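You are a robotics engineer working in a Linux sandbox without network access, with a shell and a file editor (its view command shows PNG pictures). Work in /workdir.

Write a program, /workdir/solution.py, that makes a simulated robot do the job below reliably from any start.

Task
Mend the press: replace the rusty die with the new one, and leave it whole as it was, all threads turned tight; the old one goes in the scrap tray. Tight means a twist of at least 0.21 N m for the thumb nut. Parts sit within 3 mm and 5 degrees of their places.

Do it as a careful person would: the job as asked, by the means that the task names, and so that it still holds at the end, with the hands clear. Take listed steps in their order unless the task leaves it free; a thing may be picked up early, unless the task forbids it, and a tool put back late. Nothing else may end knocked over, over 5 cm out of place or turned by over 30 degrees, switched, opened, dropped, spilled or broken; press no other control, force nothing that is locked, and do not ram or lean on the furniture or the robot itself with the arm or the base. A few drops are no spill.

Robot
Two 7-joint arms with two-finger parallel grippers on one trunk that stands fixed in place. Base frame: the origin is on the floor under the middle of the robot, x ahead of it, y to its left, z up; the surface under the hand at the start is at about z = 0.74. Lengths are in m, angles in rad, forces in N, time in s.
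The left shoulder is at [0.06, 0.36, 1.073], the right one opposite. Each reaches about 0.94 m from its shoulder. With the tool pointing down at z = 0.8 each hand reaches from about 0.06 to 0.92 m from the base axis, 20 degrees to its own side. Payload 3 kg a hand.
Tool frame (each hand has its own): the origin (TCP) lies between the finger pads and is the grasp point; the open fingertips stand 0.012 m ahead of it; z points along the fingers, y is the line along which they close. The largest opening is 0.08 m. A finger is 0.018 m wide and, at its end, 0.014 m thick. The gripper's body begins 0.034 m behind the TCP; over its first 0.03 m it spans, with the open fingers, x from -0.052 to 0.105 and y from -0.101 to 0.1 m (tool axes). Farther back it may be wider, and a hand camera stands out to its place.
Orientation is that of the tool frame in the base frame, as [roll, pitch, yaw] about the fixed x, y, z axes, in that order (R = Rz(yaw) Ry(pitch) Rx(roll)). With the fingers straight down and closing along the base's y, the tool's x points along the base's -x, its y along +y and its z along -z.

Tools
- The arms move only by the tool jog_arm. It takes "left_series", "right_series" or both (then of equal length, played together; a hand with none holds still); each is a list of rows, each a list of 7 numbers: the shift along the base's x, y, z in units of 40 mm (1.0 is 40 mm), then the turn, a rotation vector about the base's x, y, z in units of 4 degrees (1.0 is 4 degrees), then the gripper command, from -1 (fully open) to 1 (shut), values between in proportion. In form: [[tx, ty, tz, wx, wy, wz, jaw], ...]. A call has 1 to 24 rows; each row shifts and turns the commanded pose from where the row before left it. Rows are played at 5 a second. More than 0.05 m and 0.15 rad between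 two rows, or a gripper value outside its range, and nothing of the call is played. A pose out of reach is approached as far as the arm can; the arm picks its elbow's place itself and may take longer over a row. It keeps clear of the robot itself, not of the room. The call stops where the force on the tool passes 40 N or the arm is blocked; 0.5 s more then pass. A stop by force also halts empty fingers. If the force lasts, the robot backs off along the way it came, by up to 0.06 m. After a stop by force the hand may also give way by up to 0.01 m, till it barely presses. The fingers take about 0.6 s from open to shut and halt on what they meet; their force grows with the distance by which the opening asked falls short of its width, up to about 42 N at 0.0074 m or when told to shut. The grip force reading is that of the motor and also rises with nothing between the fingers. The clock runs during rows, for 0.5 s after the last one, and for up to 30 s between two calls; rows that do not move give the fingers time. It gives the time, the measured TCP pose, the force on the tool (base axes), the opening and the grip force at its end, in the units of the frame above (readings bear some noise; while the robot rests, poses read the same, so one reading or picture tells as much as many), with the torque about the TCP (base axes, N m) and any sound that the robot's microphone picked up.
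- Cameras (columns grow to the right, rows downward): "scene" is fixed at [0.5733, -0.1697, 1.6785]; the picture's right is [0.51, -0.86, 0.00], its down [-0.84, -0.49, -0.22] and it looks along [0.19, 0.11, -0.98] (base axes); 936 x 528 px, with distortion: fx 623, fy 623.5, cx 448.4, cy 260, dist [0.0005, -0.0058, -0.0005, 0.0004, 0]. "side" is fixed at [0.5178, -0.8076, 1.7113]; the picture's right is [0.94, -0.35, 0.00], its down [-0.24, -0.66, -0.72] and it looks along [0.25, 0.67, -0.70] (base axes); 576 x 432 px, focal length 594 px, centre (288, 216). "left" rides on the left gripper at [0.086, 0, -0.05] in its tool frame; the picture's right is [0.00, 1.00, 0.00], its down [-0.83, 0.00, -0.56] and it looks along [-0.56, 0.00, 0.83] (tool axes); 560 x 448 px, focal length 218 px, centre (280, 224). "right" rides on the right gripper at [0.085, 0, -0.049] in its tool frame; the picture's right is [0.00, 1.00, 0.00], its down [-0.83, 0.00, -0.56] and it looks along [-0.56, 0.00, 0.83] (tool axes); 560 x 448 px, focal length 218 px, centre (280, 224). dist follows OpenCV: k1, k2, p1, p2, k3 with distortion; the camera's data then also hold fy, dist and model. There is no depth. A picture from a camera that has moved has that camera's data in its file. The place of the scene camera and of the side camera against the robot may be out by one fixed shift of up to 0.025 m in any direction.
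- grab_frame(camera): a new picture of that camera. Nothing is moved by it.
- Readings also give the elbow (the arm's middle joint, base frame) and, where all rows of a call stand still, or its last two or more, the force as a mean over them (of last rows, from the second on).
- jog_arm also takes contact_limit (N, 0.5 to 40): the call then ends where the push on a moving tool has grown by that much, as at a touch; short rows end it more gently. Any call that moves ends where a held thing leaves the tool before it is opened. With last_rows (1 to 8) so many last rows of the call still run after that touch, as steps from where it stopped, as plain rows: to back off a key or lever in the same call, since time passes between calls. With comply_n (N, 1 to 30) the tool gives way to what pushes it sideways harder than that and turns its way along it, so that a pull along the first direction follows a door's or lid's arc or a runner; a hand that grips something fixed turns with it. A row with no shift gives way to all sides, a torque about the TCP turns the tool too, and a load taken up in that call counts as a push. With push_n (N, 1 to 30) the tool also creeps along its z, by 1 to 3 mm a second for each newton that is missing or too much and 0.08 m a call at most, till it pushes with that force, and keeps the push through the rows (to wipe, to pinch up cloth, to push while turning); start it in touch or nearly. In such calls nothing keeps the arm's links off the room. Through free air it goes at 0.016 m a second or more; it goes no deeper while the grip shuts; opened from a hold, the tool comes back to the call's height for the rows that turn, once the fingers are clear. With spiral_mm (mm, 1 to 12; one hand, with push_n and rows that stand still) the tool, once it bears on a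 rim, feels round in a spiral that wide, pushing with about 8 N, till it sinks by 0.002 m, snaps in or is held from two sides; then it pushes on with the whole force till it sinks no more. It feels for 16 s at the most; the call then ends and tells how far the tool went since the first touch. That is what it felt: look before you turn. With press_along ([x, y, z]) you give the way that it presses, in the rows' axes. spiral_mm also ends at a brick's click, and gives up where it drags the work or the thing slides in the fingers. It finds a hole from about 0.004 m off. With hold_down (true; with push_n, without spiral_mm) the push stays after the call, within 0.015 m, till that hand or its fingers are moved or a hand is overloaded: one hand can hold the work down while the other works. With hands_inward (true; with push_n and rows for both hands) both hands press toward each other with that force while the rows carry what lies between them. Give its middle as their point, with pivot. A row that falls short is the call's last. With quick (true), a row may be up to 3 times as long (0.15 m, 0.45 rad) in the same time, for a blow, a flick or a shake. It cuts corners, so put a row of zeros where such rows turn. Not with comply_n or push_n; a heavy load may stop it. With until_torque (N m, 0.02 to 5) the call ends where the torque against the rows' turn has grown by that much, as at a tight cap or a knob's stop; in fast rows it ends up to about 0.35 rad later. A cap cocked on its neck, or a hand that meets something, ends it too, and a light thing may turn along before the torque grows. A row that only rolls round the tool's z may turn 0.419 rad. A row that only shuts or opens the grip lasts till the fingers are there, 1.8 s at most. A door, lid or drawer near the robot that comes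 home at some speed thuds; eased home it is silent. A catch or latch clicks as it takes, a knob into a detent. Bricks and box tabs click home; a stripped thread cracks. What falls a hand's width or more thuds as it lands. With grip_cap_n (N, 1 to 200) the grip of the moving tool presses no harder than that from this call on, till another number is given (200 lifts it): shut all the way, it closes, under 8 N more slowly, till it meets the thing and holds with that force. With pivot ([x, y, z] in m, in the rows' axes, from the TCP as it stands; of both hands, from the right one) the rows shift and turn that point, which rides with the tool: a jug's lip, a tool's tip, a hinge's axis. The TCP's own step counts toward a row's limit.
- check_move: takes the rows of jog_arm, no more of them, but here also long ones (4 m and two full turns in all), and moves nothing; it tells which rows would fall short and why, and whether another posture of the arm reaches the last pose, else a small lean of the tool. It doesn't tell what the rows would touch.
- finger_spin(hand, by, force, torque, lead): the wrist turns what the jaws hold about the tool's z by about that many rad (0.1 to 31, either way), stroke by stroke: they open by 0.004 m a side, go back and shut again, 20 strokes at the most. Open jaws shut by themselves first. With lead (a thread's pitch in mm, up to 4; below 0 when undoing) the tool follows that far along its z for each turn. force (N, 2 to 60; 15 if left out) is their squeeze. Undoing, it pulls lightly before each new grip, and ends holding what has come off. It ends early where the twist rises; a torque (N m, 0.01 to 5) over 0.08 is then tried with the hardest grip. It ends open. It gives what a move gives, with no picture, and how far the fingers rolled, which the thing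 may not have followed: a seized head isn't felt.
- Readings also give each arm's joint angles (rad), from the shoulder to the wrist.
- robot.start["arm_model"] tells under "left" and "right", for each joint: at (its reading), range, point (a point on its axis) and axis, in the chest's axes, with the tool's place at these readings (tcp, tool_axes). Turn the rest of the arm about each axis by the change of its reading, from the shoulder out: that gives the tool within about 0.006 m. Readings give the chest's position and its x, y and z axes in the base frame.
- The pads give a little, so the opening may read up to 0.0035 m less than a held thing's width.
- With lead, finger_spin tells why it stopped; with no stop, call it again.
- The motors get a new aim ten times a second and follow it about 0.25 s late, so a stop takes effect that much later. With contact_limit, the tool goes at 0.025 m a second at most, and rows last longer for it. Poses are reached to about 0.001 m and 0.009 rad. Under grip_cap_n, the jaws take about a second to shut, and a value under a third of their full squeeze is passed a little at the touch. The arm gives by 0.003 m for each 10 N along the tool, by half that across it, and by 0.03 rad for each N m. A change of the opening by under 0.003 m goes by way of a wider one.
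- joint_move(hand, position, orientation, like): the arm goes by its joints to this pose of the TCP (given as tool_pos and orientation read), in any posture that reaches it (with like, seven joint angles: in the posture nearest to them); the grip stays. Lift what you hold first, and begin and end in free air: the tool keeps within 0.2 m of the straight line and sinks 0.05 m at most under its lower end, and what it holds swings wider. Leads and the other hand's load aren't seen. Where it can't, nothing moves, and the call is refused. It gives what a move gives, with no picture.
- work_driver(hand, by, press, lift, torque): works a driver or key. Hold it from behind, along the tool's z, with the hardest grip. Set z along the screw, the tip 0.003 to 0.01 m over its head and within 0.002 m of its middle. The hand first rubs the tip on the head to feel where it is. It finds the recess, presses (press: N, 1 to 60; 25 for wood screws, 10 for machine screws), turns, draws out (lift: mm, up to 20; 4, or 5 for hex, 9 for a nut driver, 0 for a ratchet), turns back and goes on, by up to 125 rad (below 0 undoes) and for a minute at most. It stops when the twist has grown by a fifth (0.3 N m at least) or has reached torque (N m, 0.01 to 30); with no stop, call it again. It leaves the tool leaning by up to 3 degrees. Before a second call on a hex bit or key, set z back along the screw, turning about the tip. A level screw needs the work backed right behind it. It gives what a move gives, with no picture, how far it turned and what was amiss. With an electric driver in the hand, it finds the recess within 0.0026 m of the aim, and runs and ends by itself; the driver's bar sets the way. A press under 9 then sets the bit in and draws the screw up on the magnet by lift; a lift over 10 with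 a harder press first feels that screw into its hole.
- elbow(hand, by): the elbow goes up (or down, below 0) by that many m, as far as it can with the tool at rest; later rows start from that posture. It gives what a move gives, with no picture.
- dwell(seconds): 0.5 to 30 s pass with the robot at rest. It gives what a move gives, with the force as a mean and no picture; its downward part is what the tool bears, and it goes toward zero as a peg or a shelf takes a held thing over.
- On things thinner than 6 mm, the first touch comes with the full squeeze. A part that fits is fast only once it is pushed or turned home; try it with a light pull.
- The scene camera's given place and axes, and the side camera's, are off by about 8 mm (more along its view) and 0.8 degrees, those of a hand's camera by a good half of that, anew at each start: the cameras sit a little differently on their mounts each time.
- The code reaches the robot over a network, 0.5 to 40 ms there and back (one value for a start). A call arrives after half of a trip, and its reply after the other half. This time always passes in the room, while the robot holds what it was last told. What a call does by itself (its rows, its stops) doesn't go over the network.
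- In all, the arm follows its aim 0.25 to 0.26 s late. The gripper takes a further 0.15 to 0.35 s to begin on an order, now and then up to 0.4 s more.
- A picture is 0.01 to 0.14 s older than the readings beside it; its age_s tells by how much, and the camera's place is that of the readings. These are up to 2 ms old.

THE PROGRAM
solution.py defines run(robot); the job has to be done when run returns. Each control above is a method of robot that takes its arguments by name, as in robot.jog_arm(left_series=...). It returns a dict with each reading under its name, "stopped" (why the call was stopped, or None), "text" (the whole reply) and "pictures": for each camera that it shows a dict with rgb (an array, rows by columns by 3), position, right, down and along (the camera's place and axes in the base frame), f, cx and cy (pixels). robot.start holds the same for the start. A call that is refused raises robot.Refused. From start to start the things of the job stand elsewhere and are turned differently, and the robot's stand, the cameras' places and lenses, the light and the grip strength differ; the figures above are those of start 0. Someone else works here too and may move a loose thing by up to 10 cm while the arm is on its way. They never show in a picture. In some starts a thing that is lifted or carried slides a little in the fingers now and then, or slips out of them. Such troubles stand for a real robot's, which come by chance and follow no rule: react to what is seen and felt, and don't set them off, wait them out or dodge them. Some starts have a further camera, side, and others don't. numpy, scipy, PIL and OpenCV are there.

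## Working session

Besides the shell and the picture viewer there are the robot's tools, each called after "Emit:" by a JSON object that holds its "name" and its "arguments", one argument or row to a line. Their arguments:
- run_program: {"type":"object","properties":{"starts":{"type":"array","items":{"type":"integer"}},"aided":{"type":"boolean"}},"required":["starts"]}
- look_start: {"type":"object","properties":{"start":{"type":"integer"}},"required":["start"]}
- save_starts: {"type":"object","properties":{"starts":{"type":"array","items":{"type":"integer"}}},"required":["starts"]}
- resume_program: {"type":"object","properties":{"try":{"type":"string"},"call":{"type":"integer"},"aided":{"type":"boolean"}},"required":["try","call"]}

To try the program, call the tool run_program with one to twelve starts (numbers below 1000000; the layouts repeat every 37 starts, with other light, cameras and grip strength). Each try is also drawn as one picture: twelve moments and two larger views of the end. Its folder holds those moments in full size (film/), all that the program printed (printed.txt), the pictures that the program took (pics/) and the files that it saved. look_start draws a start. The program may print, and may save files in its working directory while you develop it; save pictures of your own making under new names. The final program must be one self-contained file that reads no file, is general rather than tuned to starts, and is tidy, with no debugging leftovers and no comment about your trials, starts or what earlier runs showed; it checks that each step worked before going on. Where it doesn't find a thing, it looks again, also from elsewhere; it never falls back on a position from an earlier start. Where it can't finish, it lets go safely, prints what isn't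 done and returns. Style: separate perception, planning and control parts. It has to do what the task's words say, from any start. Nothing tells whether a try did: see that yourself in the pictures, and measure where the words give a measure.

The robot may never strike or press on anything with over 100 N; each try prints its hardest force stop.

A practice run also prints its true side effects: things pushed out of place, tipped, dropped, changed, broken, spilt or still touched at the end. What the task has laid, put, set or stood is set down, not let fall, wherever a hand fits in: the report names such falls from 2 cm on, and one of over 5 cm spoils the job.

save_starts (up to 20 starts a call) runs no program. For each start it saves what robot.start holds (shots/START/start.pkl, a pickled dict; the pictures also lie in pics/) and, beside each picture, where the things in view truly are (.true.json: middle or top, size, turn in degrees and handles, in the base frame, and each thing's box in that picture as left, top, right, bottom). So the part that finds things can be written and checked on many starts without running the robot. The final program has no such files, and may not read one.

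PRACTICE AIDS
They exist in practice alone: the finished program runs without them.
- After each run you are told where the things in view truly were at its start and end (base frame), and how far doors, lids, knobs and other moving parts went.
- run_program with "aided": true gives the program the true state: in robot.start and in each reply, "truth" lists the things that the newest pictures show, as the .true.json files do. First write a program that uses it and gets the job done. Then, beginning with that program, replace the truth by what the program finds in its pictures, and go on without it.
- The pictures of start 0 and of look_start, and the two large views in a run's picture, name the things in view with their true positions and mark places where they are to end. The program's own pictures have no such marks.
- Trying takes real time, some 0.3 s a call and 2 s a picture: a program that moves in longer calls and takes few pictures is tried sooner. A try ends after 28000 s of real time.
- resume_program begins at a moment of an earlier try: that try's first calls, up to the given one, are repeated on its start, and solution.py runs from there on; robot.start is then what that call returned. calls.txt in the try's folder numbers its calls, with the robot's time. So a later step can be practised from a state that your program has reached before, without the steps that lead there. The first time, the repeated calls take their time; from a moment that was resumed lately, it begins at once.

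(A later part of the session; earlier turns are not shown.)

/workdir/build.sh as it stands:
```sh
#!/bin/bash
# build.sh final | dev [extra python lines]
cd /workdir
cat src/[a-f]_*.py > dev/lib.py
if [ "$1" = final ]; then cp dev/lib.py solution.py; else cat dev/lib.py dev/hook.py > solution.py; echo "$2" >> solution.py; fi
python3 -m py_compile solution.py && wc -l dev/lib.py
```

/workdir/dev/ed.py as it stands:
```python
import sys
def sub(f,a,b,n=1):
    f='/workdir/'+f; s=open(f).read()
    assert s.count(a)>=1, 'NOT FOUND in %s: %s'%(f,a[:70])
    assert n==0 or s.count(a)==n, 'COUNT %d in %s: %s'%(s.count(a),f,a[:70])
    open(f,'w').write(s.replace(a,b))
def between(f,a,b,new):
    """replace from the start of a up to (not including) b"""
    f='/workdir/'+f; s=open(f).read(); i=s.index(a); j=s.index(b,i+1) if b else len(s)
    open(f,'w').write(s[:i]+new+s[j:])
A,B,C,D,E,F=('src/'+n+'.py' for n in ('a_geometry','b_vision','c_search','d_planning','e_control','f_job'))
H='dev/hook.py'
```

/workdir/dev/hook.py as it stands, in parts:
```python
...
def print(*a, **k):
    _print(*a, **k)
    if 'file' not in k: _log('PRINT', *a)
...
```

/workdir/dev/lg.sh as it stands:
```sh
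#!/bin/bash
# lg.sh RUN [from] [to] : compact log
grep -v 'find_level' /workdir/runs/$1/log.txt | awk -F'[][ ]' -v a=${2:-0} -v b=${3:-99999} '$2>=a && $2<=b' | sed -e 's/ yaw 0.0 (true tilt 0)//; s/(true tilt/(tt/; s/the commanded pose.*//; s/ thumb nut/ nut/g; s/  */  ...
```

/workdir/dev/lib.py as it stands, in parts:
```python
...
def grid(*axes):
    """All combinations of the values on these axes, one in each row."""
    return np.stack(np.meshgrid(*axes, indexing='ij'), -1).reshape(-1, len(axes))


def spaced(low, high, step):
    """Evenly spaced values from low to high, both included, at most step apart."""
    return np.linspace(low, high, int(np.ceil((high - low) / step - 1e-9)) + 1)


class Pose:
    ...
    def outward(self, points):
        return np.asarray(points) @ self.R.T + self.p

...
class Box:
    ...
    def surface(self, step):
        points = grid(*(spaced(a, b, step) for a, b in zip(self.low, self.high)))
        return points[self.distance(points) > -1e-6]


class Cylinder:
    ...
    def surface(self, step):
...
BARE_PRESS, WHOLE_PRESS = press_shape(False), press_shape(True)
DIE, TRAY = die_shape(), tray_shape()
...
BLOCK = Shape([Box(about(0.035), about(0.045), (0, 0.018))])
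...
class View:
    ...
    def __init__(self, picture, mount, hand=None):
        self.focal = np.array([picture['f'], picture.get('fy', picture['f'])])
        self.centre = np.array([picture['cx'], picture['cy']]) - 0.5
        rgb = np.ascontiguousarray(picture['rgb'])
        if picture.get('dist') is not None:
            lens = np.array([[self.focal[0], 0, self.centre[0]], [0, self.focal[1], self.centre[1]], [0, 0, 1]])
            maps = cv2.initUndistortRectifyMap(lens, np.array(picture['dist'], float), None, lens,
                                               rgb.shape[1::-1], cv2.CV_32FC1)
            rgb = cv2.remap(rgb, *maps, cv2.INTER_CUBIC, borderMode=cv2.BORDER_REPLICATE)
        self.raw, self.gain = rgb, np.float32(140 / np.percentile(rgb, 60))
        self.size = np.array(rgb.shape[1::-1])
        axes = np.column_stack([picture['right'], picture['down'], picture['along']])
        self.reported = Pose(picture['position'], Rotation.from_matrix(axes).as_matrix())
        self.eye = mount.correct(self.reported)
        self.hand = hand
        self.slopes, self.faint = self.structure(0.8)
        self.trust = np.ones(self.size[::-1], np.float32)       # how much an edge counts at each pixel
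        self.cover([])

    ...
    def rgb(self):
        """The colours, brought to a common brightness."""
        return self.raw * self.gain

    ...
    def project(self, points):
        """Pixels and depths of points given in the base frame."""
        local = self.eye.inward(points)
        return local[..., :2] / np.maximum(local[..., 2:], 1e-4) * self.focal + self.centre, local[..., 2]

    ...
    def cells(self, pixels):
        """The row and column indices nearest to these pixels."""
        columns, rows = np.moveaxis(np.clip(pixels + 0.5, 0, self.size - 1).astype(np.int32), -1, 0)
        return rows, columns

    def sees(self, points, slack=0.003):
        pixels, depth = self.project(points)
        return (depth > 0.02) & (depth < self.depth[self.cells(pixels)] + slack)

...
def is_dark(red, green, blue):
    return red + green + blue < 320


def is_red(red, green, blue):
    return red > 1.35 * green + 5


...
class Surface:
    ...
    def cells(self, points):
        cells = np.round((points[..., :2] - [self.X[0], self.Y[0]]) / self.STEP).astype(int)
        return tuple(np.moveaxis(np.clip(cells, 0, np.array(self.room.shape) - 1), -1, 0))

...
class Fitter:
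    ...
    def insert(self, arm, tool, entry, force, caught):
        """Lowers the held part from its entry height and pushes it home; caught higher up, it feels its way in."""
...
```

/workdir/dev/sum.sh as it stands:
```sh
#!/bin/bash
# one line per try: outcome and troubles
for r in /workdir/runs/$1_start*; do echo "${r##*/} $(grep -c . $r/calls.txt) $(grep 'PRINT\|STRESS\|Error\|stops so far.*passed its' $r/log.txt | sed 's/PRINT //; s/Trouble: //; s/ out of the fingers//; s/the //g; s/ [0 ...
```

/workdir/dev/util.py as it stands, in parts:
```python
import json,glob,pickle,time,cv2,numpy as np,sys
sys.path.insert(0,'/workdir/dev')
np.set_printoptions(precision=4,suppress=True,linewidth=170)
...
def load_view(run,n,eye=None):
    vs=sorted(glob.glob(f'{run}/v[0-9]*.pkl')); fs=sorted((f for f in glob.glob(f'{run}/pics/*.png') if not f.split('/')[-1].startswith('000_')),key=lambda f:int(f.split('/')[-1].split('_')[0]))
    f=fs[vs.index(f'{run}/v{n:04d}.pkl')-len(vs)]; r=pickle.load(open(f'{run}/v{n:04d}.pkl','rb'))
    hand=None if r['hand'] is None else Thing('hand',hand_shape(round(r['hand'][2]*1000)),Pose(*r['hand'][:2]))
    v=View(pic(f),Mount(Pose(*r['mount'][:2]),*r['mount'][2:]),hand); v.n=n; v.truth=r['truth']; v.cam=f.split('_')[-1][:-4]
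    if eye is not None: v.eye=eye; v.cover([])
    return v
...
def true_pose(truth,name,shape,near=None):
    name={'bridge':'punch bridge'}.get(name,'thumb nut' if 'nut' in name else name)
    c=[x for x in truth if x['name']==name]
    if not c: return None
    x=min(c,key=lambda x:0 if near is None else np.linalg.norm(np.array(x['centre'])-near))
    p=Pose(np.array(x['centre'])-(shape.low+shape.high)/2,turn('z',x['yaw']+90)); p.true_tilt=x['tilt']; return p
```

```bash
cd /workdir && cat src/d_planning.py src/e_control.py
```

```text
# ======================================================================================== planning

ROUGH_LEVEL = 0.74
HAND_CAMERA = Pose((0.085, 0, -0.05), turn('y', -34) @ turn('z', 90))
FINGER_GAP = 0.012          # by how much the fingers stand wider than a part when they pass it


class Bench:
    """What is known of the bench and the things on it."""

    def __init__(self):
        self.press, self.tray = Thing('press', BARE_PRESS), Thing('scrap tray', TRAY)
        self.block = Thing('kitting block', BLOCK)
        self.nuts, self.bridge, self.rusty_die, self.new_die = new_parts()
        self.level, self.surface = ROUGH_LEVEL, None

    def things(self, *without):
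        every = [self.press, self.tray, self.block, *self.nuts, self.bridge, self.rusty_die, self.new_die]
        return [thing for thing in every if thing.pose is not None and thing not in without]

    def seat(self, part):
        return self.press.pose @ part.seat

    def engaged(self, part):
        """Whether a part sits in or on its place in the press, all the way home or not."""
        seat = self.seat(part)
        return (np.linalg.norm((part.pose.p - seat.p)[:2]) < 0.005 and -0.005 < self.height(part) < 0.02
                and part.gap(part.pose, seat)[1] < 15)

    def height(self, part):
        """How high a part is over its seat."""
        return part.pose.p[2] - self.seat(part).p[2]

    def seated(self, part):
        distance, angle = part.gap(part.pose, self.seat(part))
        return part.sure and distance < 0.0025 and angle < (6 if part.shape is NUT else 3)

    def in_tray(self, part):
        return part.sure and TRAY_INSIDE.distance(self.tray.pose.inward(part.pose.p)) < 0

    def clear_of_press(self, part):
        points = part.pose.outward(part.shape.surface(0.006))
        return part.sure and np.any(np.abs(self.press.pose.inward(points)[:, :2]) > [0.052, 0.102], 1).all()

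    def obstacles(self, *without):
        clouds = [thing.pose.outward(thing.shape.surface(0.004)) for thing in self.things(*without)]
        return Obstacles(np.vstack([*clouds, self.surface.clutter if self.surface else np.zeros((0, 3))]), self.level)


TRAY_INSIDE = Box(about(0.045), about(0.07), (0, 0.032))


def lowest_tip(tool, opening):
    return tool.outward(grid(about(0.009), about(opening / 2 + 0.014), [0.012]))[:, 2].min()


class Obstacles:
    """Points on everything that a hand or a carried part must not touch, and the height of the bench."""
    FAR = 0.03

    def __init__(self, points, level):
        self.points, self.level = points[points[:, 2] > level + 0.003], level

    def gap(self, solids, pose, floor=True):
        """The least distance, up to FAR, between these solids in a pose and the obstacles."""
        low, high = np.min([s.low for s in solids], 0), np.max([s.high for s in solids], 0)
        local = pose.inward(self.points)
        local = local[((local > low - self.FAR) & (local < high + self.FAR)).all(1)]
        gap = min([self.FAR] + [solid.distance(local).min() for solid in solids if len(local)])
        if floor:
            lowest = min(np.minimum(s.low * pose.R[2], s.high * pose.R[2]).sum() for s in solids)
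            gap = min(gap, pose.p[2] + lowest - self.level)
        return gap

    def hand_gap(self, tool, opening):
        """The room round the hand; the fingertips, which work close to the bench, only have to miss that."""
        solids = hand_shape(round(opening * 1000)).solids
        if lowest_tip(tool, opening) < self.level + 0.001:
            return -1.0
        return min(self.gap(solids[:6], tool, floor=False), self.gap(solids[6:], tool) - 0.002)


class Reach:
    """Where one arm can put its tool, and how the tool gets from one pose to another within the wrist's range."""
    SHOULDER_TO_WRIST, WRIST_BEHIND, WRIST_ASIDE, HALF_ROLL = 0.714, 0.207, 0.088, 142

    def __init__(self, side):
        self.side, self.sign = side, 1 if side == 'left' else -1
        self.shoulder = np.array([0.06, 0.36 * self.sign, 1.073])
        self.home = Pose((0.62, 0.6 * self.sign, 0.99), DOWNWARD)

    def spare(self, tool):
        """How much farther the arm could stretch."""
        way = tool.p - self.WRIST_BEHIND * tool.R[:, 2] - self.shoulder
        along = way @ tool.R[:, 2]
        return self.SHOULDER_TO_WRIST - np.hypot(along, np.sqrt(way @ way - along ** 2) - self.WRIST_ASIDE)

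    def middle_yaw(self, place):
        """The tool's yaw with the wrist in the middle of its range."""
        way = place - self.shoulder
        return np.degrees(np.arctan2(way[1], way[0])) - 45 * self.sign

    def attitude(self, tool):
        """The tool's lean, as a level rotation vector, and its yaw, counted within the wrist's range."""
        lean = least_turn(-UP, tool.R[:, 2])
        middle = self.middle_yaw(tool.p)
        yaw = middle + wrapped(Pose(R=lean.T @ tool.R @ DOWNWARD).yaw - middle)
        return np.r_[Rotation.from_matrix(lean).as_rotvec(degrees=True)[:2], yaw]

    def allows(self, tool):
        return self.spare(tool) > 0 and abs(self.attitude(tool)[2] - self.middle_yaw(tool.p)) < self.HALF_ROLL

    def between(self, start, goal, step, angle):
        """Poses along the way, the goal included, at most a step and an angle apart."""
        a, b = self.attitude(start), self.attitude(goal)
        count = int(max(np.linalg.norm(goal.p - start.p) / step, np.linalg.norm(b - a) / angle)) + 1
        poses = []
        for share in np.arange(1, count + 1) / count:
            x, y, yaw = a + share * (b - a)
            lean = Rotation.from_rotvec([x, y, 0], degrees=True).as_matrix()
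            poses.append(Pose(start.p + share * (goal.p - start.p), lean @ turn('z', yaw) @ DOWNWARD))
        return poses

    def effort(self, start, goal):
        """Roughly the seconds that the way takes."""
        return max(np.linalg.norm(goal.p - start.p) / 0.15,
                   np.linalg.norm(self.attitude(goal) - self.attitude(start)) / 40)


def tool_at(place, yaw, pitch=0.0):
    """A tool pose; with a pitch above 0 the camera is on the low side."""
    return Pose(place, turn('z', yaw) @ DOWNWARD @ turn('y', -pitch))


def route(reach, start, goal, obstacles, opening, load=None):
    """Poses along a way that is no higher than the hand and its load (shape, pose) need to stay clear."""
    jaw_space = [Box(about(0.009), about(opening / 2), (-0.034, 0.012))]

    def clear(tool):
        if load is None:
            return obstacles.hand_gap(tool, opening) > 0.015 and obstacles.gap(jaw_space, tool) > 0.015
        return obstacles.hand_gap(tool, opening) > 0.008 and obstacles.gap(load[0].solids, tool @ load[1]) > 0.01

    lowest = obstacles.level + 0.055 + (0 if load is None else load[1].p[2] - load[0].low[2] - 0.012)
    first, last = (end.raised(max(0, lowest - end.p[2])) for end in (start, goal))
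    way = [first] + reach.between(first, last, 0.025 if load else 0.035, 8)
    lifts = np.arange(0, 0.2, 0.01)
    needs = ndimage.maximum_filter1d([next((lift for lift in lifts if clear(tool.raised(lift))), lifts[-1])
                                      for tool in way], 3)
    needs = np.minimum(np.maximum.accumulate(needs), np.maximum.accumulate(needs[::-1])[::-1])
    return [tool.raised(need) for tool, need in zip(way, needs)] + [goal]


def viewpoint(target, distance, yaw, pitch):
    """The tool pose from which the hand's camera has the target in the middle of its picture."""
    R = tool_at(target, yaw, pitch).R
    return Pose(target - R @ HAND_CAMERA.outward(UP * distance), R)


def viewpoints(reach, start, target, count, distances, pitches, obstacles, blockers=()):
    """Tool poses that show a target from well-spread directions, close by, and in an order that is quick to visit."""
    options = []
    for yaw, pitch in itertools.product(reach.middle_yaw(target) + np.arange(-135, 136, 15), pitches):
        for distance in distances:
            tool = viewpoint(target, distance, yaw, pitch)
            if reach.allows(tool) and obstacles.hand_gap(tool, 0.08) > 0.015:
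                sight = np.linspace(target, tool.outward(HAND_CAMERA.p), 40)[5:]
                hidden = any(thing.shape.distance(thing.pose.inward(sight)).min() < 0.008 for thing in blockers)
                options.append((tool, 6 * distance + hidden))
                break
    chosen = []
    while options and len(chosen) < count:
        def cost(option):
            tool, penalty = option
            spread = min([np.linalg.norm(tool.R - other.R) + np.linalg.norm(tool.R[:, 2] - other.R[:, 2])
                          for other in chosen], default=0)
            return penalty + 0.08 * reach.effort([start, *chosen][-1], tool) - min(spread, 0.55 * count + 0.4)
        best = min(options, key=cost)
        options.remove(best)
        chosen.append(best[0])
    tours = (chosen, *(sorted(chosen, key=lambda tool: way * reach.attitude(tool)[2]) for way in (1, -1)))
    return min(tours, key=lambda tour: sum(map(reach.effort, [start] + tour, tour)))


@dataclass
class Grasp:
    """Which arm takes a part by which grip, with the tool's pose given in the part's frame."""
    reach: Reach
    grip: Grip
    tool: Pose

    @property
    def opening(self):
        return self.grip.width + FINGER_GAP

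    def way_in(self, pose):
        """The direction from the grasp back to where the fingers come from."""
        across = (pose.R @ self.tool.R)[:, 1]
        way = UP - across * across[2]
        return way / np.linalg.norm(way)

    def room(self, pose, obstacles):
        tool = pose @ self.tool
        if not self.reach.allows(tool):
            return -1.0
        room = obstacles.hand_gap(tool, self.opening)
        for back in (0.015, 0.03, 0.05) if room > 0 else ():
            room = min(room, obstacles.hand_gap(tool.shifted(self.way_in(pose) * back), self.opening))
        return room


def square_grasps(part, reach):
    """The grasps from straight above with which the part is taken out of the press and put into it."""
    grasps = []
    for grip in part.grips if part.shape is NUT else part.grips[:1]:
        for across in (grip.across, -grip.across):
            R = np.column_stack([np.cross(across, -UP), across, -UP])
            toward_camera = 0.004 if part.shape is DIE else 0.0      # keeps the back of the hand off the stud
            grasps.append(Grasp(reach, grip, Pose(UP * (grip.height + grip.back) + R[:, 0] * toward_camera, R)))
    return grasps


def best_square_grasp(part, pose, reach, start, bench):
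    """The square grasp of a part upright in this pose with the most room and the least turning, if there is one.
    The bridge is only taken so that it can go back the same way round."""
    if pose.tilt > 5:
        return None
    obstacles = bench.obstacles(part)
    rooms = [(grasp, grasp.room(pose, obstacles)) for grasp in square_grasps(part, reach)
             if part is not bench.bridge or reach.allows(bench.seat(part) @ grasp.tool)]
    return max((option for option in rooms if option[1] > 0.002), default=(None,),
               key=lambda option: min(option[1], 0.015) - 0.002 * reach.effort(start, pose @ option[0].tool))[0]


PITCH_RANGE = (-45, 20)     # how far the tool can pitch close to the bench


def any_grasps(part, reaches):
    """All grasps of a part as it lies, with a cost that grows with their lean, their skew and the tilt they leave."""
    options = []
    for rank, grip in enumerate(part.grips):
        level = part.pose.R @ grip.across
        if abs(level[2]) > 0.6:
            continue
        for across, pitch, twist, roll in itertools.product((level, -level), range(-50, 31, 5), (0, -15, 15),
                                                            (0, -12, 12, -22, 22)):
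            side = np.cross(across, -UP) / np.linalg.norm(np.cross(across, UP))
            square = np.column_stack([side, across, np.cross(side, across)]) @ turn('y', -pitch)
            up = square.T @ part.like(part.pose, square @ DOWNWARD).R[:, 2]
            righting = np.degrees(np.arctan2(-up[0], -up[2]))
            left = abs(righting - np.clip(righting, *PITCH_RANGE)) + 2 * abs(np.degrees(np.arcsin(up[1])))
            R = square @ turn('x', roll) @ turn('z', twist)
            cost = (0.3 * abs(pitch) + 1.2 * abs(twist) + 1.5 * abs(roll) + 1.5 * left
                    + (2.5 * max(0, left - 100) if part.shape is NUT else 4 * rank))
            for share, aside in ((1, 0), (0.5, 0), (1.2, 0), (1, 0.006), (1, -0.006)):
                place = part.pose.outward(UP * grip.height) - R[:, 2] * grip.back * share + R[:, 0] * aside
                options += [(cost + 10 * abs(1 - share) + 2000 * abs(aside), reach, grip, Pose(place, R))
                            for reach in reaches]
    return sorted(options, key=lambda option: option[0])


def was_tried(tool, tried):
    return any(np.linalg.norm(tool.R - other.R) < 0.35 and np.linalg.norm(tool.p - other.p) < 0.01 for other in tried)


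def best_any_grasp(part, reaches, obstacles, tried):
    """The cheapest grasp that has room and differs from those tried in vain; the first arm is preferred."""
    best, lowest = None, np.inf
    own = Obstacles(part.pose.outward(part.shape.surface(0.003)), -1.0)
    for cost, reach, grip, tool in any_grasps(part, reaches):
        if cost >= lowest:
            break
        if reach.spare(tool) < 0 or was_tried(tool, tried):
            continue
        grasp = Grasp(reach, grip, part.pose.inverse() @ tool)
        room = grasp.room(part.pose, obstacles)
        cost += 1500 * max(0, 0.015 - room) + 500 * max(0, 0.01 - reach.spare(tool)) + 3 * reaches.index(reach)
        if room > 0.001 and cost < lowest and own.hand_gap(tool, grasp.opening) > 0:
            best, lowest = grasp, cost
    return best


def free_spots(part, bench, reaches, aim, avoided):
    """Places on the bare bench for a part, within reach of all these arms. Those come first that are roomy, far
    from the bench's edge and close to the aim."""
    places = grid(bench.press.pose.p[0] + np.arange(-0.17, 0.05, 0.01), np.arange(-0.55, 0.55, 0.01), [bench.level])
    half = part.shape.high[:2]
    footprint = places[:, None] + np.outer(spaced(-1, 1, 0.5) * (half[1] - half[0]), bench.press.pose.R[:, 1])
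    taken = np.vstack([bench.obstacles(part).points, *avoided])[:, :2]
    room = np.minimum(cKDTree(taken).query(footprint[..., :2])[0], bench.surface.room_at(footprint)).min(1) - half[0]
    costs = (np.linalg.norm(places[:, :2] - aim[:2], axis=1) - 6 * np.minimum(room, 0.05)
             - 8 * np.minimum(bench.surface.inland_at(places), 0.155))
    return [places[k] for k in np.argsort(costs) if room[k] > 0.02
            and all(reach.spare(Pose(places[k], DOWNWARD)) > 0.015 for reach in reaches)][:40:4]


def placings(part, held, reach, start, spots, obstacles, opening, most_tilt):
    """The tool poses that stand the held part on one of the spots, those first that leave it most upright."""
    up = part.like(held, DOWNWARD).R[:, 2]
    righting = np.degrees(np.arctan2(-up[0], -up[2]))
    pitches = [righting] * bool(abs(righting) < 50) + list(range(-52, 31, 4))
    own_yaw = reach.attitude(start)[2] - wrapped((start @ held).yaw, 180) * (part.shape is BRIDGE)
    options = [(3 * abs(wrapped(pitch - righting)) + 0.1 * abs(yaw) * (1 + 4 * (part.shape is BRIDGE)) + 3 * rank,
                spot, own_yaw + yaw, pitch) for rank, spot in enumerate(spots) for yaw in range(-180, 180, 20)
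               for pitch in pitches if abs(wrapped(pitch - righting)) < most_tilt]
    for _, spot, yaw, pitch in sorted(options, key=lambda option: option[0]):
        R = tool_at(spot, yaw, pitch).R @ held.R
        pose = Pose(spot - UP * (part.shape.surface(0.003) @ R[2]).min(), R)
        tool = pose @ held.inverse()
        short = max(0.0, spot[2] + 0.0012 - lowest_tip(tool, opening))      # the fingertips may come down first
        tool = tool.raised(short)
        if (short < 0.008 and reach.allows(tool) and obstacles.hand_gap(tool, opening) > 0.005
                and obstacles.gap(part.shape.solids, pose.raised(0.008), floor=False) > 0.006):
            yield tool


def standing(part, pose, level):
    """The pose in which a part that is let go nearly upright comes to stand."""
    return Pose(np.r_[pose.p[:2], level - part.shape.low[2]], turn('z', pose.yaw))


def best_placing(part, held, tools, next_reach, bench):
    """The first of these tool poses after which the next arm has a square grasp of the part, else just the first."""
    first = next(tools, None)
    if first is None or next_reach is None or (first @ held).tilt > 40:
        return first
    for tool in itertools.chain([first], itertools.islice(tools, 150)):
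        pose = standing(part, tool @ held, bench.level)
        if (tool @ held).tilt < (first @ held).tilt + 10 and all(
                best_square_grasp(part, pose.nudged([0, 0, 0, 0, 0, askew]), next_reach, tool, bench)
                for askew in ((0,) if part.shape is NUT else (-0.12, 0.12))):
            return tool
    return first


def dragging(part, reaches, obstacles):
    """An arm, and the tool poses between which its shut fingertips drag a part nearer by and into more room."""
    shape, pose = part.shape, part.pose
    reach = min(reaches, key=lambda reach: np.linalg.norm(pose.p - reach.shoulder))
    sky = pose.p + grid(*[spaced(-0.03, 0.03, 0.002)] * 2, [1.0])
    spans = [solid.span(pose.inward(sky), -UP @ pose.R + 1e-9, 0.002) for solid in shape.solids]
    depths = np.min([np.where(enter < leave, enter - 0.002, 9.0) for enter, leave in spans], 0)
    tops = sorted((sky - np.outer(depths, UP))[depths < 9], key=lambda top: np.linalg.norm((top - pose.p)[:2]))
    own = Obstacles(pose.outward(shape.surface(0.002)), -1.0)
    outward = reach.middle_yaw(pose.p) + 45 * reach.sign
    starts = (tool_at(top, outward + yaw, pitch) for top in tops for pitch in (0, -25, -47)
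              for yaw in (180, 160, -160, 135, -135, 90, -90, 0))
    for start in starts:
        start = start.shifted(start.p - start.outward([-0.009 * (start.tilt < 179), 0, 0.012]))
        if not reach.allows(start) or min(obstacles.hand_gap(start, 0), own.hand_gap(start.raised(0.005), 0)) < 0.001:
            continue
        gains = []
        for shift in (turn('z', yaw)[0] * length for yaw in range(0, 360, 20) for length in (0.02, 0.04)):
            gaps = [obstacles.gap(shape.solids, pose.shifted(shift * share), floor=False) for share in (0, 0.2, 0.5, 1)]
            end = start.shifted(shift)
            if min(gaps) > min(gaps[0], 0.003) - 0.001 and reach.allows(end) and obstacles.hand_gap(end, 0) > 0.002:
                gains.append((gaps[-1] + 0.5 * min(reach.spare(Pose(end.p, DOWNWARD)), 0.03), end))
        if gains:
            return reach, start, max(gains, key=lambda gain: gain[0])[1]
    return None


# ========================================================================================= control


class Trouble(Exception):
    """A step did not go as planned; it can be tried again after a new look."""


class Stuck(Exception):
    """The job cannot be taken any further."""


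class Body:
    """The robot with its latest readings, and how its cameras sit on their mounts."""

    def __init__(self, robot):
        self.robot, self.readings = robot, robot.start
        self.mounts = {camera: Mount() for camera in ('left', 'right', 'scene', 'side')}

    def command(self, name, **arguments):
        try:
            self.readings = getattr(self.robot, name)(**arguments)
        except self.robot.Refused as refusal:
            raise Trouble(f'a move was refused: {refusal}') from refusal
        return self.readings['stopped']

    def view(self, camera, hand=None):
        """A new picture of a camera, or None if there is no such camera."""
        try:
            return View(self.robot.grab_frame(camera=camera)['pictures'][camera], self.mounts[camera], hand)
        except self.robot.Refused:
            return None


class Arm:
    """One arm: straight moves, touches, turns about the tool's axis, the fingers, and what they hold."""
    ROW_SHIFT, ROW_TURN, MOST_ROWS = 0.04, 4.0, 24
    EASY_POSTURE = [-0.4, 0.3, 0.0, 1.9, 0.0, 1.0, -0.4]

    def __init__(self, body, side):
        self.body, self.side, self.reach = body, side, Reach(side)
        self.asked = 0.08           # the opening asked of the fingers
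        self.part = None            # the part in the fingers,
        self.held = None            # its pose in the tool frame,
        self.width = None           # and the opening read when it was gripped

    def reading(self, name):
        return np.array(self.body.readings[f'{self.side}_{name}'])

    @property
    def tool(self):
        return Pose(self.reading('tool_pos') + self.body.mounts[self.side].carrier,
                    Rotation.from_euler('xyz', self.reading('orientation')).as_matrix())

    @property
    def yaw(self):
        return self.reach.attitude(self.tool)[2]

    @property
    def opening(self):
        return float(self.reading('opening'))

    @property
    def twisted(self):
        """Whether the shoulder has swung round toward the end of its range."""
        return abs(self.reading('joint angles')[0]) > 1.5

    def untwist(self):
        self.body.command('joint_move', hand=self.side, like=self.EASY_POSTURE,
                          position=self.reading('tool_pos').tolist(), orientation=self.reading('orientation').tolist())

    def view(self):
        return self.body.view(self.side, Thing('hand', hand_shape(round(self.opening * 1000)), self.tool))

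    def row(self, shift=(0, 0, 0), degrees=(0, 0, 0)):
        jaw = np.clip(1 - self.asked / 0.04, -1, 1)
        return [float(value) for value in (*np.divide(shift, self.ROW_SHIFT), *np.divide(degrees, self.ROW_TURN), jaw)]

    def play(self, rows, **options):
        """Plays rows and tells whether something stopped them; raises Trouble if the held part is lost."""
        stopped = None
        for first in range(0, len(rows), self.MOST_ROWS):
            series = {f'{self.side}_series': rows[first:first + self.MOST_ROWS]}
            stopped = self.body.command('jog_arm', **series, **options)
            if stopped:
                break
        if self.part and stopped and 'contact_limit' not in options:
            self.body.command('dwell', seconds=1.0)
        if self.part and self.opening < self.width - 0.008:
            part = self.let_go()
            raise Trouble(f'the {part.name} slipped out of the fingers')
        return bool(stopped)

    def rows_through(self, poses, step):
        """Rows from the tool's pose through these poses, with a rest at each sharp corner."""
        rows, last, heading = [], self.tool, np.zeros(3)
        for pose in poses:
            if pose is poses[-1] or self.reach.effort(last, pose) > 0.01:
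                rows += [self.row()] * bool(angle_between(heading, pose.p - last.p) > 50)
                heading = pose.p - last.p
                for tool in self.reach.between(last, pose, step, 8.1):
                    rows.append(self.row(tool.p - last.p, Rotation.from_matrix(tool.R @ last.R.T).as_rotvec(True)))
                    last = tool
        return rows

    def move(self, *poses, step=None):
        """Goes straight from pose to pose through free air."""
        if self.play(self.rows_through(poses, step or (0.025 if self.part else 0.045))):
            raise Trouble(f'the {self.side} arm was stopped on its way')

    def settle(self, goal, slack=0.0007):
        """Makes up for what the tool is short of a goal close by."""
        for _ in range(3):
            tool = self.tool
            if np.linalg.norm(tool.p - goal.p) < slack and np.linalg.norm(tool.R - goal.R) < 20 * slack:
                return
            self.move(goal, step=0.015)
        if np.linalg.norm(self.tool.p - goal.p) > 0.004:
            raise Trouble(f'the {self.side} arm does not reach its goal')

    def feel(self, goal, limit):
        """Goes slowly toward a goal and tells whether it touched something on the way."""
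        return self.play(self.rows_through([goal], 0.004), contact_limit=limit)

    def roll(self, degrees, rise=0.0, per_row=23.5, **options):
        """Turns the upright tool about its axis, anticlockwise seen from above, and tells whether it was stopped."""
        count = int(np.ceil(max(abs(degrees), 1) / per_row))
        return self.play([self.row(UP * rise / count, UP * degrees / count)] * count, **options)

    def push(self, force, spiral_mm=None):
        """Pushes along the tool, giving way to the sides or feeling round in a spiral."""
        if spiral_mm:
            self.play([self.row()] * 3, push_n=force, spiral_mm=spiral_mm)
        else:
            self.play([self.row()] * 12, push_n=force, comply_n=2)

    def wipe(self, shift, force):
        """Shifts the tool slowly while it presses down."""
        self.play([self.row()] * 3 + [self.row(shift / 12)] * 12, push_n=force, press_along=[0, 0, -1])

    def spread(self, opening):
        self.asked = opening
        self.play([self.row()])

    def squeeze(self, force, width):
        """Shuts the fingers and checks that they meet something of this width."""
        self.asked = 0.0
        self.play([self.row()], grip_cap_n=force)
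        if not -0.0055 < self.opening - width < 0.003:
            self.play([self.row()] * 3)
        if not -0.0055 < self.opening - width < 0.003:
            found = self.opening
            self.spread(max(found, width) + FINGER_GAP)
            raise Trouble(f'the fingers shut to {found * 1000:.0f} mm, not to {width * 1000:.0f} mm')

    def take(self, part, grip, pose):
        """Notes that the fingers hold a part that lay in this pose; they have drawn it square and to their middle."""
        held = self.tool.inverse() @ pose
        across = held.R @ grip.across
        R = least_turn(across, np.copysign(np.eye(3)[1], across[1]) * [0, 1, 0]) @ held.R
        middle = held.outward(UP * grip.height) * [1, 0, 1]
        self.part, self.held, self.width = part, Pose(middle - R[:, 2] * grip.height, R), self.opening
        part.pose, part.sure = None, False

    def let_go(self):
        """Notes that the fingers no longer hold their part, and where they left it."""
        part, self.part = self.part, None
        part.pose = self.tool @ self.held
        return part

    def release(self):
        self.let_go()
        self.spread(self.width + FINGER_GAP + 0.002)
```

```bash
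cd /workdir && cat > dev/t22.py <<'EOF'
import pickle,numpy as np
np.set_printoptions(precision=3,suppress=True,linewidth=170)
res=pickle.load(open('ev/colours.pkl','rb'))
pc=[0,1,5,25,50,75,95,99,100]
med=np.array([r[5] for r in res])
print('image median R/G',np.percentile(med[:,0]/med[:,1],pc)); print('image median R/B',np.percentile(med[:,0]/med[:,2],pc))
for name in ('rusty die','new die','scrap tray'):
    rr=[r for r in res if r[3]==name and r[6]<0.6]
    c=np.array([r[4] for r in rr]); m=np.array([r[5] for r in rr])
    print(name,len(rr))
    print('  R/G raw',np.percentile(c[:,0]/c[:,1],pc)); print('  R/B raw',np.percentile(c[:,0]/c[:,2],pc))
    n=c/m
    print('  R/G bal',np.percentile(n[:,0]/n[:,1],pc)); print('  R/B bal',np.percentile(n[:,0]/n[:,2],pc)); print('  sum',np.percentile(c.sum(1),pc))
    for cam in ('scene','side'):
        rr=[r for r in res if r[3]==name and r[2]==cam]
        if rr:
            c=np.array([r[4] for r in rr]); print('  ',cam,len(rr),'R/G raw',np.percentile(c[:,0]/c[:,1],pc))
import collections
by=collections.defaultdict(list)
for r in res: by[r[0]].append(r[5])
print(np.array([np.median(v,0) for v in by.values()]).round().astype(int).tolist())
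EOF
python3 dev/t22.py
```

```text
image median R/G [0.832 0.892 0.942 0.988 1.016 1.04  1.07  1.099 1.62 ]
image median R/B [0.91  1.009 1.104 1.211 1.273 1.328 1.404 1.486 2.025]
rusty die 333
  R/G raw [0.911 0.942 1.    1.526 1.696 1.833 2.165 2.214 2.237]
  R/B raw [1.049 1.148 1.278 2.28  2.538 2.826 3.278 3.653 4.75 ]
  R/G bal [0.899 0.932 0.986 1.5   1.68  1.781 2.04  2.088 2.114]
  R/B bal [0.921 0.932 0.993 1.831 2.003 2.145 2.488 2.745 2.78 ]
  sum [ 92.381  94.178 106.67  126.    143.769 171.449 248.374 294.055 307.413]
   scene 6 R/G raw [1.339 1.34  1.342 1.353 1.426 1.497 1.575 1.595 1.6  ]
   side 3 R/G raw [0.974 0.974 0.975 0.98  0.987 0.987 0.987 0.987 0.987]
new die 616
  R/G raw [0.794 0.864 0.918 0.971 1.    1.02  1.056 1.081 1.131]
  R/B raw [0.864 0.96  1.032 1.145 1.251 1.343 1.437 1.542 1.618]
  R/G bal [0.897 0.915 0.949 0.966 0.982 0.993 1.005 1.018 1.228]
  R/B bal [0.775 0.828 0.841 0.919 1.012 1.046 1.08  1.115 1.337]
  sum [151.667 214.868 240.15  274.849 296.811 337.288 544.272 678.402 798.11 ]
   scene 77 R/G raw [0.848 0.894 0.937 0.971 0.992 1.013 1.057 1.071 1.076]
   side 5 R/G raw [0.966 0.966 0.97  0.987 0.997 1.017 1.017 1.017 1.017]
scrap tray 433
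  R/G raw [0.924 0.952 1.02  1.854 1.982 2.077 2.187 2.259 2.351]
  R/B raw [1.019 1.128 1.227 2.107 2.357 2.548 2.822 2.992 3.241]
  R/G bal [0.921 0.971 1.014 1.835 1.981 2.042 2.117 2.149 2.279]
  R/B bal [0.891 0.911 0.992 1.723 1.889 1.981 2.114 2.206 2.333]
  sum [134.531 145.149 159.377 182.098 206.621 223.78  294.047 310.345 325.478]
   scene 12 R/G raw [1.857 1.861 1.875 1.952 1.992 2.034 2.109 2.126 2.13 ]
   side 2 R/G raw [2.152 2.152 2.152 2.155 2.159 2.163 2.166 2.167 2.167]
[[146, 141, 111], [143, 142, 115], [154, 141, 109], [146, 141, 111], [148, 139, 107], [146, 143, 110], [145, 141, 115], [146, 143, 113], [148, 138, 105], [143, 140, 114], [150, 140, 103], [145, 143, 114], [148, 142, 111], [147, 142, 113], [146, 139, 112], [148, 140, 112], [147, 139, 111], [144, 142, 112], [143, 142, 114], [149, 140, 111], [139, 143, 123], [144, 143, 114], [146, 143, 114], [141, 142, 119], [144, 144, 116], [143, 143, 116], [144, 143, 114], [138, 144, 120], [140, 147, 120], [146, 144, 114], [146, 142, 116], [140, 144, 122], [141, 143, 115], [148, 140, 109], [148, 140, 106], [143, 144, 118], [148, 142, 111], [147, 140, 109], [140, 144, 117], [145, 142, 112], [138, 144, 122], [144, 141, 109], [149, 141, 111], [145, 143, 114], [144, 144, 114], [146, 140, 109], [144, 141, 110], [145, 141, 118], [141, 142, 112], [143, 141, 114], [144, 144, 115], [145, 142, 112], [138, 142, 122], [137, 144, 126], [149, 144, 111], [141, 140, 115], [143, 143, 114], [147, 141, 108], [151, 141, 108], [142, 143, 119], [142, 144, 121], [147, 143, 113], [149, 141, 109], [144, 140, 116], [148, 140, 112], [141, 144, 114], [141, 143, 122], [144, 144, 113], [139, 142, 118], [143, 142, 112], [144, 143, 113], [144, 143, 112], [144, 143, 113], [145, 141, 112], [134, 144, 120], [132, 148, 131], [140, 142, 121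], [139, 144, 122], [138, 149, 126], [140, 143, 118]]
```

```bash
cd /workdir && cat > /tmp/e.py <<'EOF'
import sys; sys.path.insert(0,'/workdir/dev')
from ed import *
sub(B,"self.raw, self.gain = rgb, np.float32(140 / np.percentile(rgb, 60))","self.raw, self.gain = rgb, np.float32(135 / np.percentile(rgb[::2, ::2], 60, axis=(0, 1)).clip(1))")
sub(B,'"""The colours, brought to a common brightness."""','"""The colours, balanced so that the bench top, which fills most of each picture, is a light grey."""')
sub(C,"return red > 1.35 * green + 5","return red > 1.2 * green + 2")
EOF
cp dev/lib.py dev/lib_before_wb.py; python3 /tmp/e.py && ./build.sh dev "STRESS=0.35" && cat > dev/t21.py <<'EOF'
from util import *
import multiprocessing as mp, os
cv2.setNumThreads(1)
def one(run):
    out=[]
    ns=[int(f[-8:-4]) for f in sorted(glob.glob(run+'/v[0-9]*.pkl'))]
    for n in ns[:4]+ns[5::2]:
        try: v=load_view(run,n)
        except Exception as e: continue
        if not v.truth: continue
        for name,shape in (('rusty die',DIE),('new die',DIE),('scrap tray',TRAY),('kitting block',BLOCK),('press',WHOLE_PRESS)):
            c=[x for x in v.truth if name in x['name']]
            if not c: continue
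            p=true_pose(v.truth,c[0]['name'],shape)
            if shape in (BLOCK,WHOLE_PRESS):
                if n not in ns[:4]: continue
                place=np.r_[p.p[:2],0.76 if shape is WHOLE_PRESS else 0.74]; rad=0.03
                size=max(3,int(2*rad*v.focal[0]/np.linalg.norm(place-v.eye.p)))
                share=cv2.blur(is_dark(*np.moveaxis(v.rgb,-1,0)).astype(np.float32),(size,size))
                pl=place+grid(*[spaced(-.012,.012,.006)]*2,[0])
                if v.sees(pl).all(): out.append((run,n,v.cam,name,share[v.cells(v.project(pl)[0])].max(),0))
                continue
            if p.true_tilt>3 or abs(p.p[0]-0.768)<0.02 and abs(p.p[2]-0.7655)<0.004: continue
            if name!='scrap tray' and p.p[2]>0.76: continue
            pts=p.outward(0.8*DIE.surface(0.006)) if shape is DIE else p.outward(grid(spaced(-.04,.04,.01),spaced(-.06,.06,.01),[0.004]))
            ok=v.sees(pts,0.0)
            if ok.mean()<0.9: continue
            col=v.rgb[v.cells(v.project(pts[ok])[0])]
            out.append((run,n,v.cam,name,is_red(*col.T).mean(),float(np.linalg.norm(p.p-v.eye.p))))
    return out
if __name__=='__main__':
    runs=[r for r in sorted(glob.glob('runs/0[23]*_start*')) if glob.glob(r+'/v0*.pkl')]
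    with mp.Pool(2) as p: res=sum(p.map(one,runs),[])
    pickle.dump(res,open('ev/colours.pkl','wb'))
    pc=[0,1,5,10,25,50,75,95,99,100]
    for name in ('rusty die','new die','scrap tray','kitting block','press'):
        for cams in (('left','right'),('scene',),('side',)):
            s=[r[4] for r in res if r[3]==name and r[2] in cams and (r[5]<0.3 or cams[0]!='left')]
            if s: print(name,cams,len(s),np.percentile(s,pc).round(2))
    print([r[:3]+(round(r[4],2),round(r[5],2)) for r in res if r[3]=='rusty die' and r[4]<0.6 and r[5]<0.3])
    print([r[:3]+(round(r[4],2),round(r[5],2)) for r in res if r[3]=='new die' and r[4]>0.2 and r[5]<0.3])
EOF
time OMP_NUM_THREADS=1 python3 dev/t21.py
```

```text
2050 dev/lib.py
rusty die ('left', 'right') 149 [0.78 0.93 0.99 0.99 1.   1.   1.   1.   1.   1.  ]
rusty die ('scene',) 3 [1. 1. 1. 1. 1. 1. 1. 1. 1. 1.]
rusty die ('side',) 6 [0.   0.04 0.22 0.45 0.92 1.   1.   1.   1.   1.  ]
new die ('left', 'right') 385 [0. 0. 0. 0. 0. 0. 0. 0. 0. 0.]
new die ('scene',) 71 [0. 0. 0. 0. 0. 0. 0. 0. 0. 0.]
new die ('side',) 77 [0. 0. 0. 0. 0. 0. 0. 0. 0. 0.]
scrap tray ('left', 'right') 151 [0.49 0.74 0.86 0.95 1.   1.   1.   1.   1.   1.  ]
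scrap tray ('scene',) 13 [0.78 0.8  0.88 0.94 1.   1.   1.   1.   1.   1.  ]
scrap tray ('side',) 12 [0.   0.   0.   0.08 0.83 0.94 0.99 1.   1.   1.  ]
kitting block ('left', 'right') 92 [0.91 0.97 0.99 1.   1.   1.   1.   1.   1.   1.  ]
kitting block ('scene',) 14 [0.94 0.95 0.97 0.99 1.   1.   1.   1.   1.   1.  ]
kitting block ('side',) 6 [0.51 0.53 0.57 0.62 0.74 0.87 0.96 0.98 0.98 0.98]
press ('left', 'right') 97 [0.06 0.22 0.66 0.75 0.79 0.82 0.84 0.87 0.89 0.89]
[]
[]
real	0m45.225s
user	1m15.697s
sys	0m1.752s
```

```bash
cd /workdir && OMP_NUM_THREADS=1 python3 dev/evalq.py runs/034_start139/q02*_rec.pkl runs/034_start142/q02[6-9]*_rec.pkl runs/034_start142/q03*_rec.pkl
```

```text
034/139/q0204_rec            rusty die 3 0.61/0.49 err [-0.  -0.2  0.3] tilt 0/0  7.8s 
034/139/q0212_rec            rusty die 3 0.69/0.59 err [-0.   0.2  0.3] tilt 0/0  17.1s 
034/139/q0220_rec            rusty die 3 0.67/0.58 err [-0.3 -0.1  0.3] tilt 0/0  15.4s 
034/139/q0228_rec            rusty die 3 0.71/0.64 err [-0.2  0.   0.3] tilt 0/0  13.7s 
034/139/q0232_rec            rusty die 2 0.63/0.49 err [ 0.2 -0.1  0.3] tilt 0/0  4.1s 
034/142/q0260_rec            rusty die 3 0.64/0.62 err [-0.2 -0.   0.4] tilt 90/90 [0.33] 15.2s 
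034/142/q0264_rec            rusty die 2 0.56/0.46 err [ 0.6 -0.   0.4] tilt 90/90  4.4s 
034/142/q0269_rec            rusty die 2 0.32/0.32 err [145.3 176.7  10.7] tilt 159/90  5.9s BAD
034/142/q0275_rec            rusty die 3 0.12/0.15 err [114.1 267.7   5.2] tilt 20/90  8.6s BAD
034/142/q0283_rec            rusty die 3 0.67/0.63 err [-0.1  0.1  0.4] tilt 90/90  13.9s 
034/142/q0287_rec            rusty die 2 0.54/0.46 err [ 0.8 -0.1  0.4] tilt 90/90  4.4s 
034/142/q0293_rec            rusty die 3 0.52/0.52 err [ 0.4 -0.1  0.4] tilt 90/90  5.9s 
034/142/q0298_rec            rusty die 2 0.13/0.12 err [132.2 187.   11.4] tilt 90/90  4.8s BAD
034/142/q0306_rec            rusty die 3 0.61/0.59 err [-0.1 -0.2  0.4] tilt 90/90  13.6s 
034/142/q0310_rec            rusty die 2 0.56/0.46 err [ 0.8 -0.3  0.4] tilt 90/90  4.4s 
```

```bash
cd /workdir && dev/sum.sh 034 900; grep -n 'NOTE' runs/034_start122/log.txt | cut -c1-330
```

```text
034_start111 448 [227] STRESS drop right thumb nut [228] right thumb nut slipped. [249] STRESS drop right thumb nut [250] right thumb nut slipped. [280] STRESS drop right thumb nut [281] right thumb nut slipped. [295] STRESS drop right thumb nut [296] right thumb nut slipped. [447] DONE 
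034_start114 539 [122] STRESS drop left thumb nut [123] left thumb nut slipped. [228] STRESS drop right thumb nut [229] right thumb nut slipped. [246] right thumb nut slipped. [266] STRESS drop right thumb nut [267] right thumb nut slipped. [279] STRESS drop right thumb nut [280] right thumb nut slipped. [416] left thumb nut lay where no hand could take it. [538] DONE 
034_start117 426 [76] right thumb nut slipped. [126] STRESS drop left thumb nut [127] left thumb nut slipped. [170] rusty die slipped. [261] STRESS drop right thumb nut [262] right thumb nut slipped. [275] STRESS drop right thumb nut [276] right thumb nut slipped. [425] DONE 
034_start120 502 [73] right thumb nut slipped. [311] STRESS drop left thumb nut [312] left thumb nut slipped. [331] STRESS drop left thumb nut [332] left thumb nut slipped. [351] left thumb nut slipped. [367] STRESS drop left thumb nut [368] left thumb nut slipped. [382] STRESS drop left thumb nut [383] left thumb nut slipped. [501] DONE 
034_start122 466 [75] STRESS drop right thumb nut [76] right thumb nut slipped. [87] FORCE [88] STRESS drop right thumb nut [89] right thumb nut slipped. [142] left thumb nut slipped. [205] new die slipped. [265] STRESS drop right thumb nut [266] right thumb nut slipped. [286] right thumb nut slipped. [379] STRESS drop left thumb nut [380] left thumb nut slipped. [465] DONE 
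034_start124 143 [71] STRESS drop right thumb nut [72] right thumb nut slipped. [142] Stopped: right thumb nut is not to be seen.  
034_start127 442 [128] STRESS drop left thumb nut [129] left thumb nut slipped. [166] STRESS drop left thumb nut [167] left thumb nut slipped. [441] DONE 
034_start130 445 [229] STRESS drop right thumb nut [230] right thumb nut slipped. [243] STRESS drop right thumb nut [244] right thumb nut slipped. [257] STRESS drop right thumb nut [258] right thumb nut slipped. [285] STRESS drop right thumb nut [286] right thumb nut slipped. [444] DONE 
034_start133 416 [71] STRESS drop right thumb nut [72] right thumb nut slipped. [125] STRESS drop left thumb nut [126] left thumb nut slipped. [323] STRESS drop left thumb nut [324] left thumb nut slipped. [415] DONE 
034_start136 436 [72] STRESS drop right thumb nut [73] right thumb nut slipped. [268] STRESS drop right thumb nut [269] right thumb nut slipped. [350] left thumb nut is not where it was. [435] DONE 
034_start139 233 [73] STRESS drop right thumb nut [74] right thumb nut slipped. [129] STRESS drop left thumb nut [130] left thumb nut slipped. [191] rusty die is not where it was. [232] Stopped: rusty die is not to be seen.  
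034_start142 311 [126] STRESS drop left thumb nut [127] left thumb nut slipped. [149] STRESS drop left thumb nut [150] left thumb nut slipped. [164] STRESS drop left thumb nut [165] left thumb nut slipped. [178] STRESS drop left thumb nut [179] left thumb nut slipped. [238] rusty die slipped. [310] Stopped: rusty die is not to be seen.  
28:[87 225s]   NOTE jog_arm {'grip_cap_n': 40} stops so far: 1, the hardest at 40 N | stopped in row 1 (left hand): the force on the tool passed its limit at 40 N (the readings are from after the stop); the commanded pose is now the measured one
35:[141 327s]   NOTE jog_arm {} stops so far: 1, the hardest at 40 N | stopped in row 8 (left hand): the held thing left the tool; the commanded pose is now the measured one
53:[204 434s]   NOTE jog_arm {} stops so far: 1, the hardest at 40 N | stopped in row 18 (left hand): the held thing left the tool; the commanded pose is now the measured one
77:[285 570s]   NOTE jog_arm {} stops so far: 1, the hardest at 40 N | stopped in row 12 (left hand): the held thing left the tool; the commanded pose is now the measured one
```

```bash
cd /workdir && W=230 dev/lg.sh 034_start122 74 105; awk -F'[][ ]' '$2>=81 && $2<=89' runs/034_start122/moves.txt | cut -c1-260; echo; W=200 dev/lg.sh 034_start124 60 100;  echo; W=200 dev/lg.sh 034_start139 120 150
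```

```text
[75 179s] best_placing right nut [0.7081 0.25 0.7549] att [0. -0. 70.] tilt 0 yaw 160 
[75 179s] STRESS drop right nut
[76 184s] PRINT Trouble: the right nut slipped out of the fingers.
[82 192s] recognise right nut [80, 82] 0.63/0.38 [0.7265 0.1353 0.7564] yaw 144.0 tilt 177.4 ERR [-0.5 0.3 -2.6] yaw 0.0 (tt 180) (7.8s)
[82 192s] best_any_grasp right nut left w 0.030 att [-3. -24. -39.] room 0.0012 spare 0.159 (27.3s)
[84 222s] confirm right nut 0.64 gap 1.2 mm 0.2 deg [0.7276 0.1349 0.7564] yaw 169.2 tilt 177.4 ERR [0.6 -0.1 -2.6] yaw 0.0 (tt 180)
[87 225s] NOTE jog_arm {'grip_cap_n': 40} stops so far: 1, the hardest at 40 N | stopped in row 1 (left hand): the force on the tool passed its limit at 40 N (the readings are from after the stop); 
[88 228s] best_placing right nut [0.7034 0.2483 0.7674] att [18. -49. -160.] tilt 110 yaw 5 
[88 228s] STRESS drop right nut
[89 232s] PRINT Trouble: the right nut slipped out of the fingers.
[95 241s] recognise right nut [93, 95] 0.68/0.52 [0.6725 0.1553 0.7464] yaw -9.7 tilt 0.0 ERR [0.5 -0.7 -0.6] (4.4s)
[95 241s] ===== take_off ['left nut'] real 364
[81 192.2] jog_arm l 12  [0.7138, 0.1811, 0.8448] [0.0, 0.4, -0.8] [-0.01, -0.01, 0.01] 0.0798 0.0 q 0.4 0.6 -0.2 1.9 -0.1 0.4 0.7 
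[83 222.4] jog_arm l 11  [0.7118, 0.1313, 0.81] [0.6, -0.3, -0.1] [-0.01, 0.02, -0.03] 0.0421 0.0 q 0.3 0.7 -0.0 1.9 -0.4 0.1 0.0 
[85 223.4] jog_arm l 2  [0.7148, 0.1347, 0.7891] [-0.6, 0.1, 0.2] [-0.01, -0.03, 0.02] 0.0421 0.0 q 0.3 0.8 -0.0 1.9 -0.4 0.1 0.0 
[86 225.3] jog_arm l 7 {'contact_limit': 5} [0.7183, 0.1396, 0.7623] [0.4, -0.1, -0.1] [0.02, 0.02, 0.02] 0.0421 0.0 q 0.3 0.8 -0.1 1.8 -0.4 0.1 0.0 
[87 226.5] jog_arm l 1 {'grip_cap_n': 40} [0.7162, 0.1379, 0.7637] [-0.5, 0.1, -0.4] [0.02, -0.04, 0.01] 0.0294 38.7 q 0.4 0.8 -0.1 1.8 -0.4 0.1 0.0 stops so far: 1, the hardest at 40 N | stopped in row 1 (left hand): the force on the tool passed its limit at 
[88 227.8] jog_arm l 4  [0.7166, 0.1385, 0.7931] [0.0, -0.1, -1.2] [0.01, 0.02, 0.01] 0.0294 39.0 q 0.3 0.8 -0.1 1.9 -0.4 0.1 0.0 stops so far: 1, the hardest at 40 N
[89 232.5] jog_arm l 15  [0.7121, 0.1728, 0.8213] [-0.1, 0.4, 0.1] [-0.02, 0.02, 0.0] 0.0002 30.3 q 0.5 0.7 -0.3 1.9 -0.8 0.0 -0.2 stops so far: 1, the hardest at 40 N

[71 174s] best_placing right nut [0.6979 -0.13 0.7555] att [0. -0. -170.] tilt 0 yaw -80 
[71 174s] STRESS drop right nut
[72 177s] PRINT Trouble: the right nut slipped out of the fingers.
[78 185s] recognise right nut [76, 78] 0.22/0.21 [0.7345 -0.0555 0.759 ] yaw -146.5 tilt 180.0 ERR [-33.5 -148.5 -56. ] (8.8s)
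[87 209s] recognise right nut [81, 84, 86] 0.35/0.30 [0.7855 0.231 0.751 ] yaw -7.4 tilt 0.0 ERR [17.5 138. -64. ] ; 0.33/0.32 [0.8431 -0.0816 0.765 ] yaw 5.5 tilt 0.0 ERR [75.1 -174.6 -50. ] yaw 0.0 
[91 223s] recognise right nut [89, 91] 0.30/0.29 [0.8234 0.0817 0.7653] yaw -144.3 tilt 97.6 ERR [55.4 -11.3 -49.7] (3.8s)
[97 237s] recognise right nut [93, 95, 97] 0.23/0.22 [0.8512 -0.0464 0.7572] yaw 63.8 tilt 135.7 ERR [83.2 -139.4 -57.8] (7.8s)

[129 279s] best_placing left nut [0.7079 0.15 0.7553] att [0. -0. 71.] tilt 0 yaw 161 
[129 279s] STRESS drop left nut
[130 279s] NOTE jog_arm {} heard: thud, thud, thud
[130 282s] PRINT Trouble: the left nut slipped out of the fingers.
[136 293s] recognise left nut [134, 136] 0.22/0.18 [0.7825 0.1846 0.7508] yaw -1.2 tilt 0.0 ERR [67.5 336.6 3.8] (4.5s)
[144 312s] recognise left nut [138, 141, 143] 0.31/0.30 [0.9992 -0.4956 0.7546] yaw 101.1 tilt 90.0 ERR [284.2 -343.6 7.6] ; 0.30/0.29 [0.9943 -0.5521 0.7468] yaw -14.5 tilt 0.0 ERR [279.3 -400.1 -0.2
[148 323s] recognise left nut [146, 148] 0.39/0.37 [1.0233 -0.4768 0.7468] yaw -24.4 tilt 0.0 ERR [308.3 -324.8 -0.2] (3.3s)
```

```bash
cd /workdir && ./build.sh dev ""
```

```text
2050 dev/lib.py
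```

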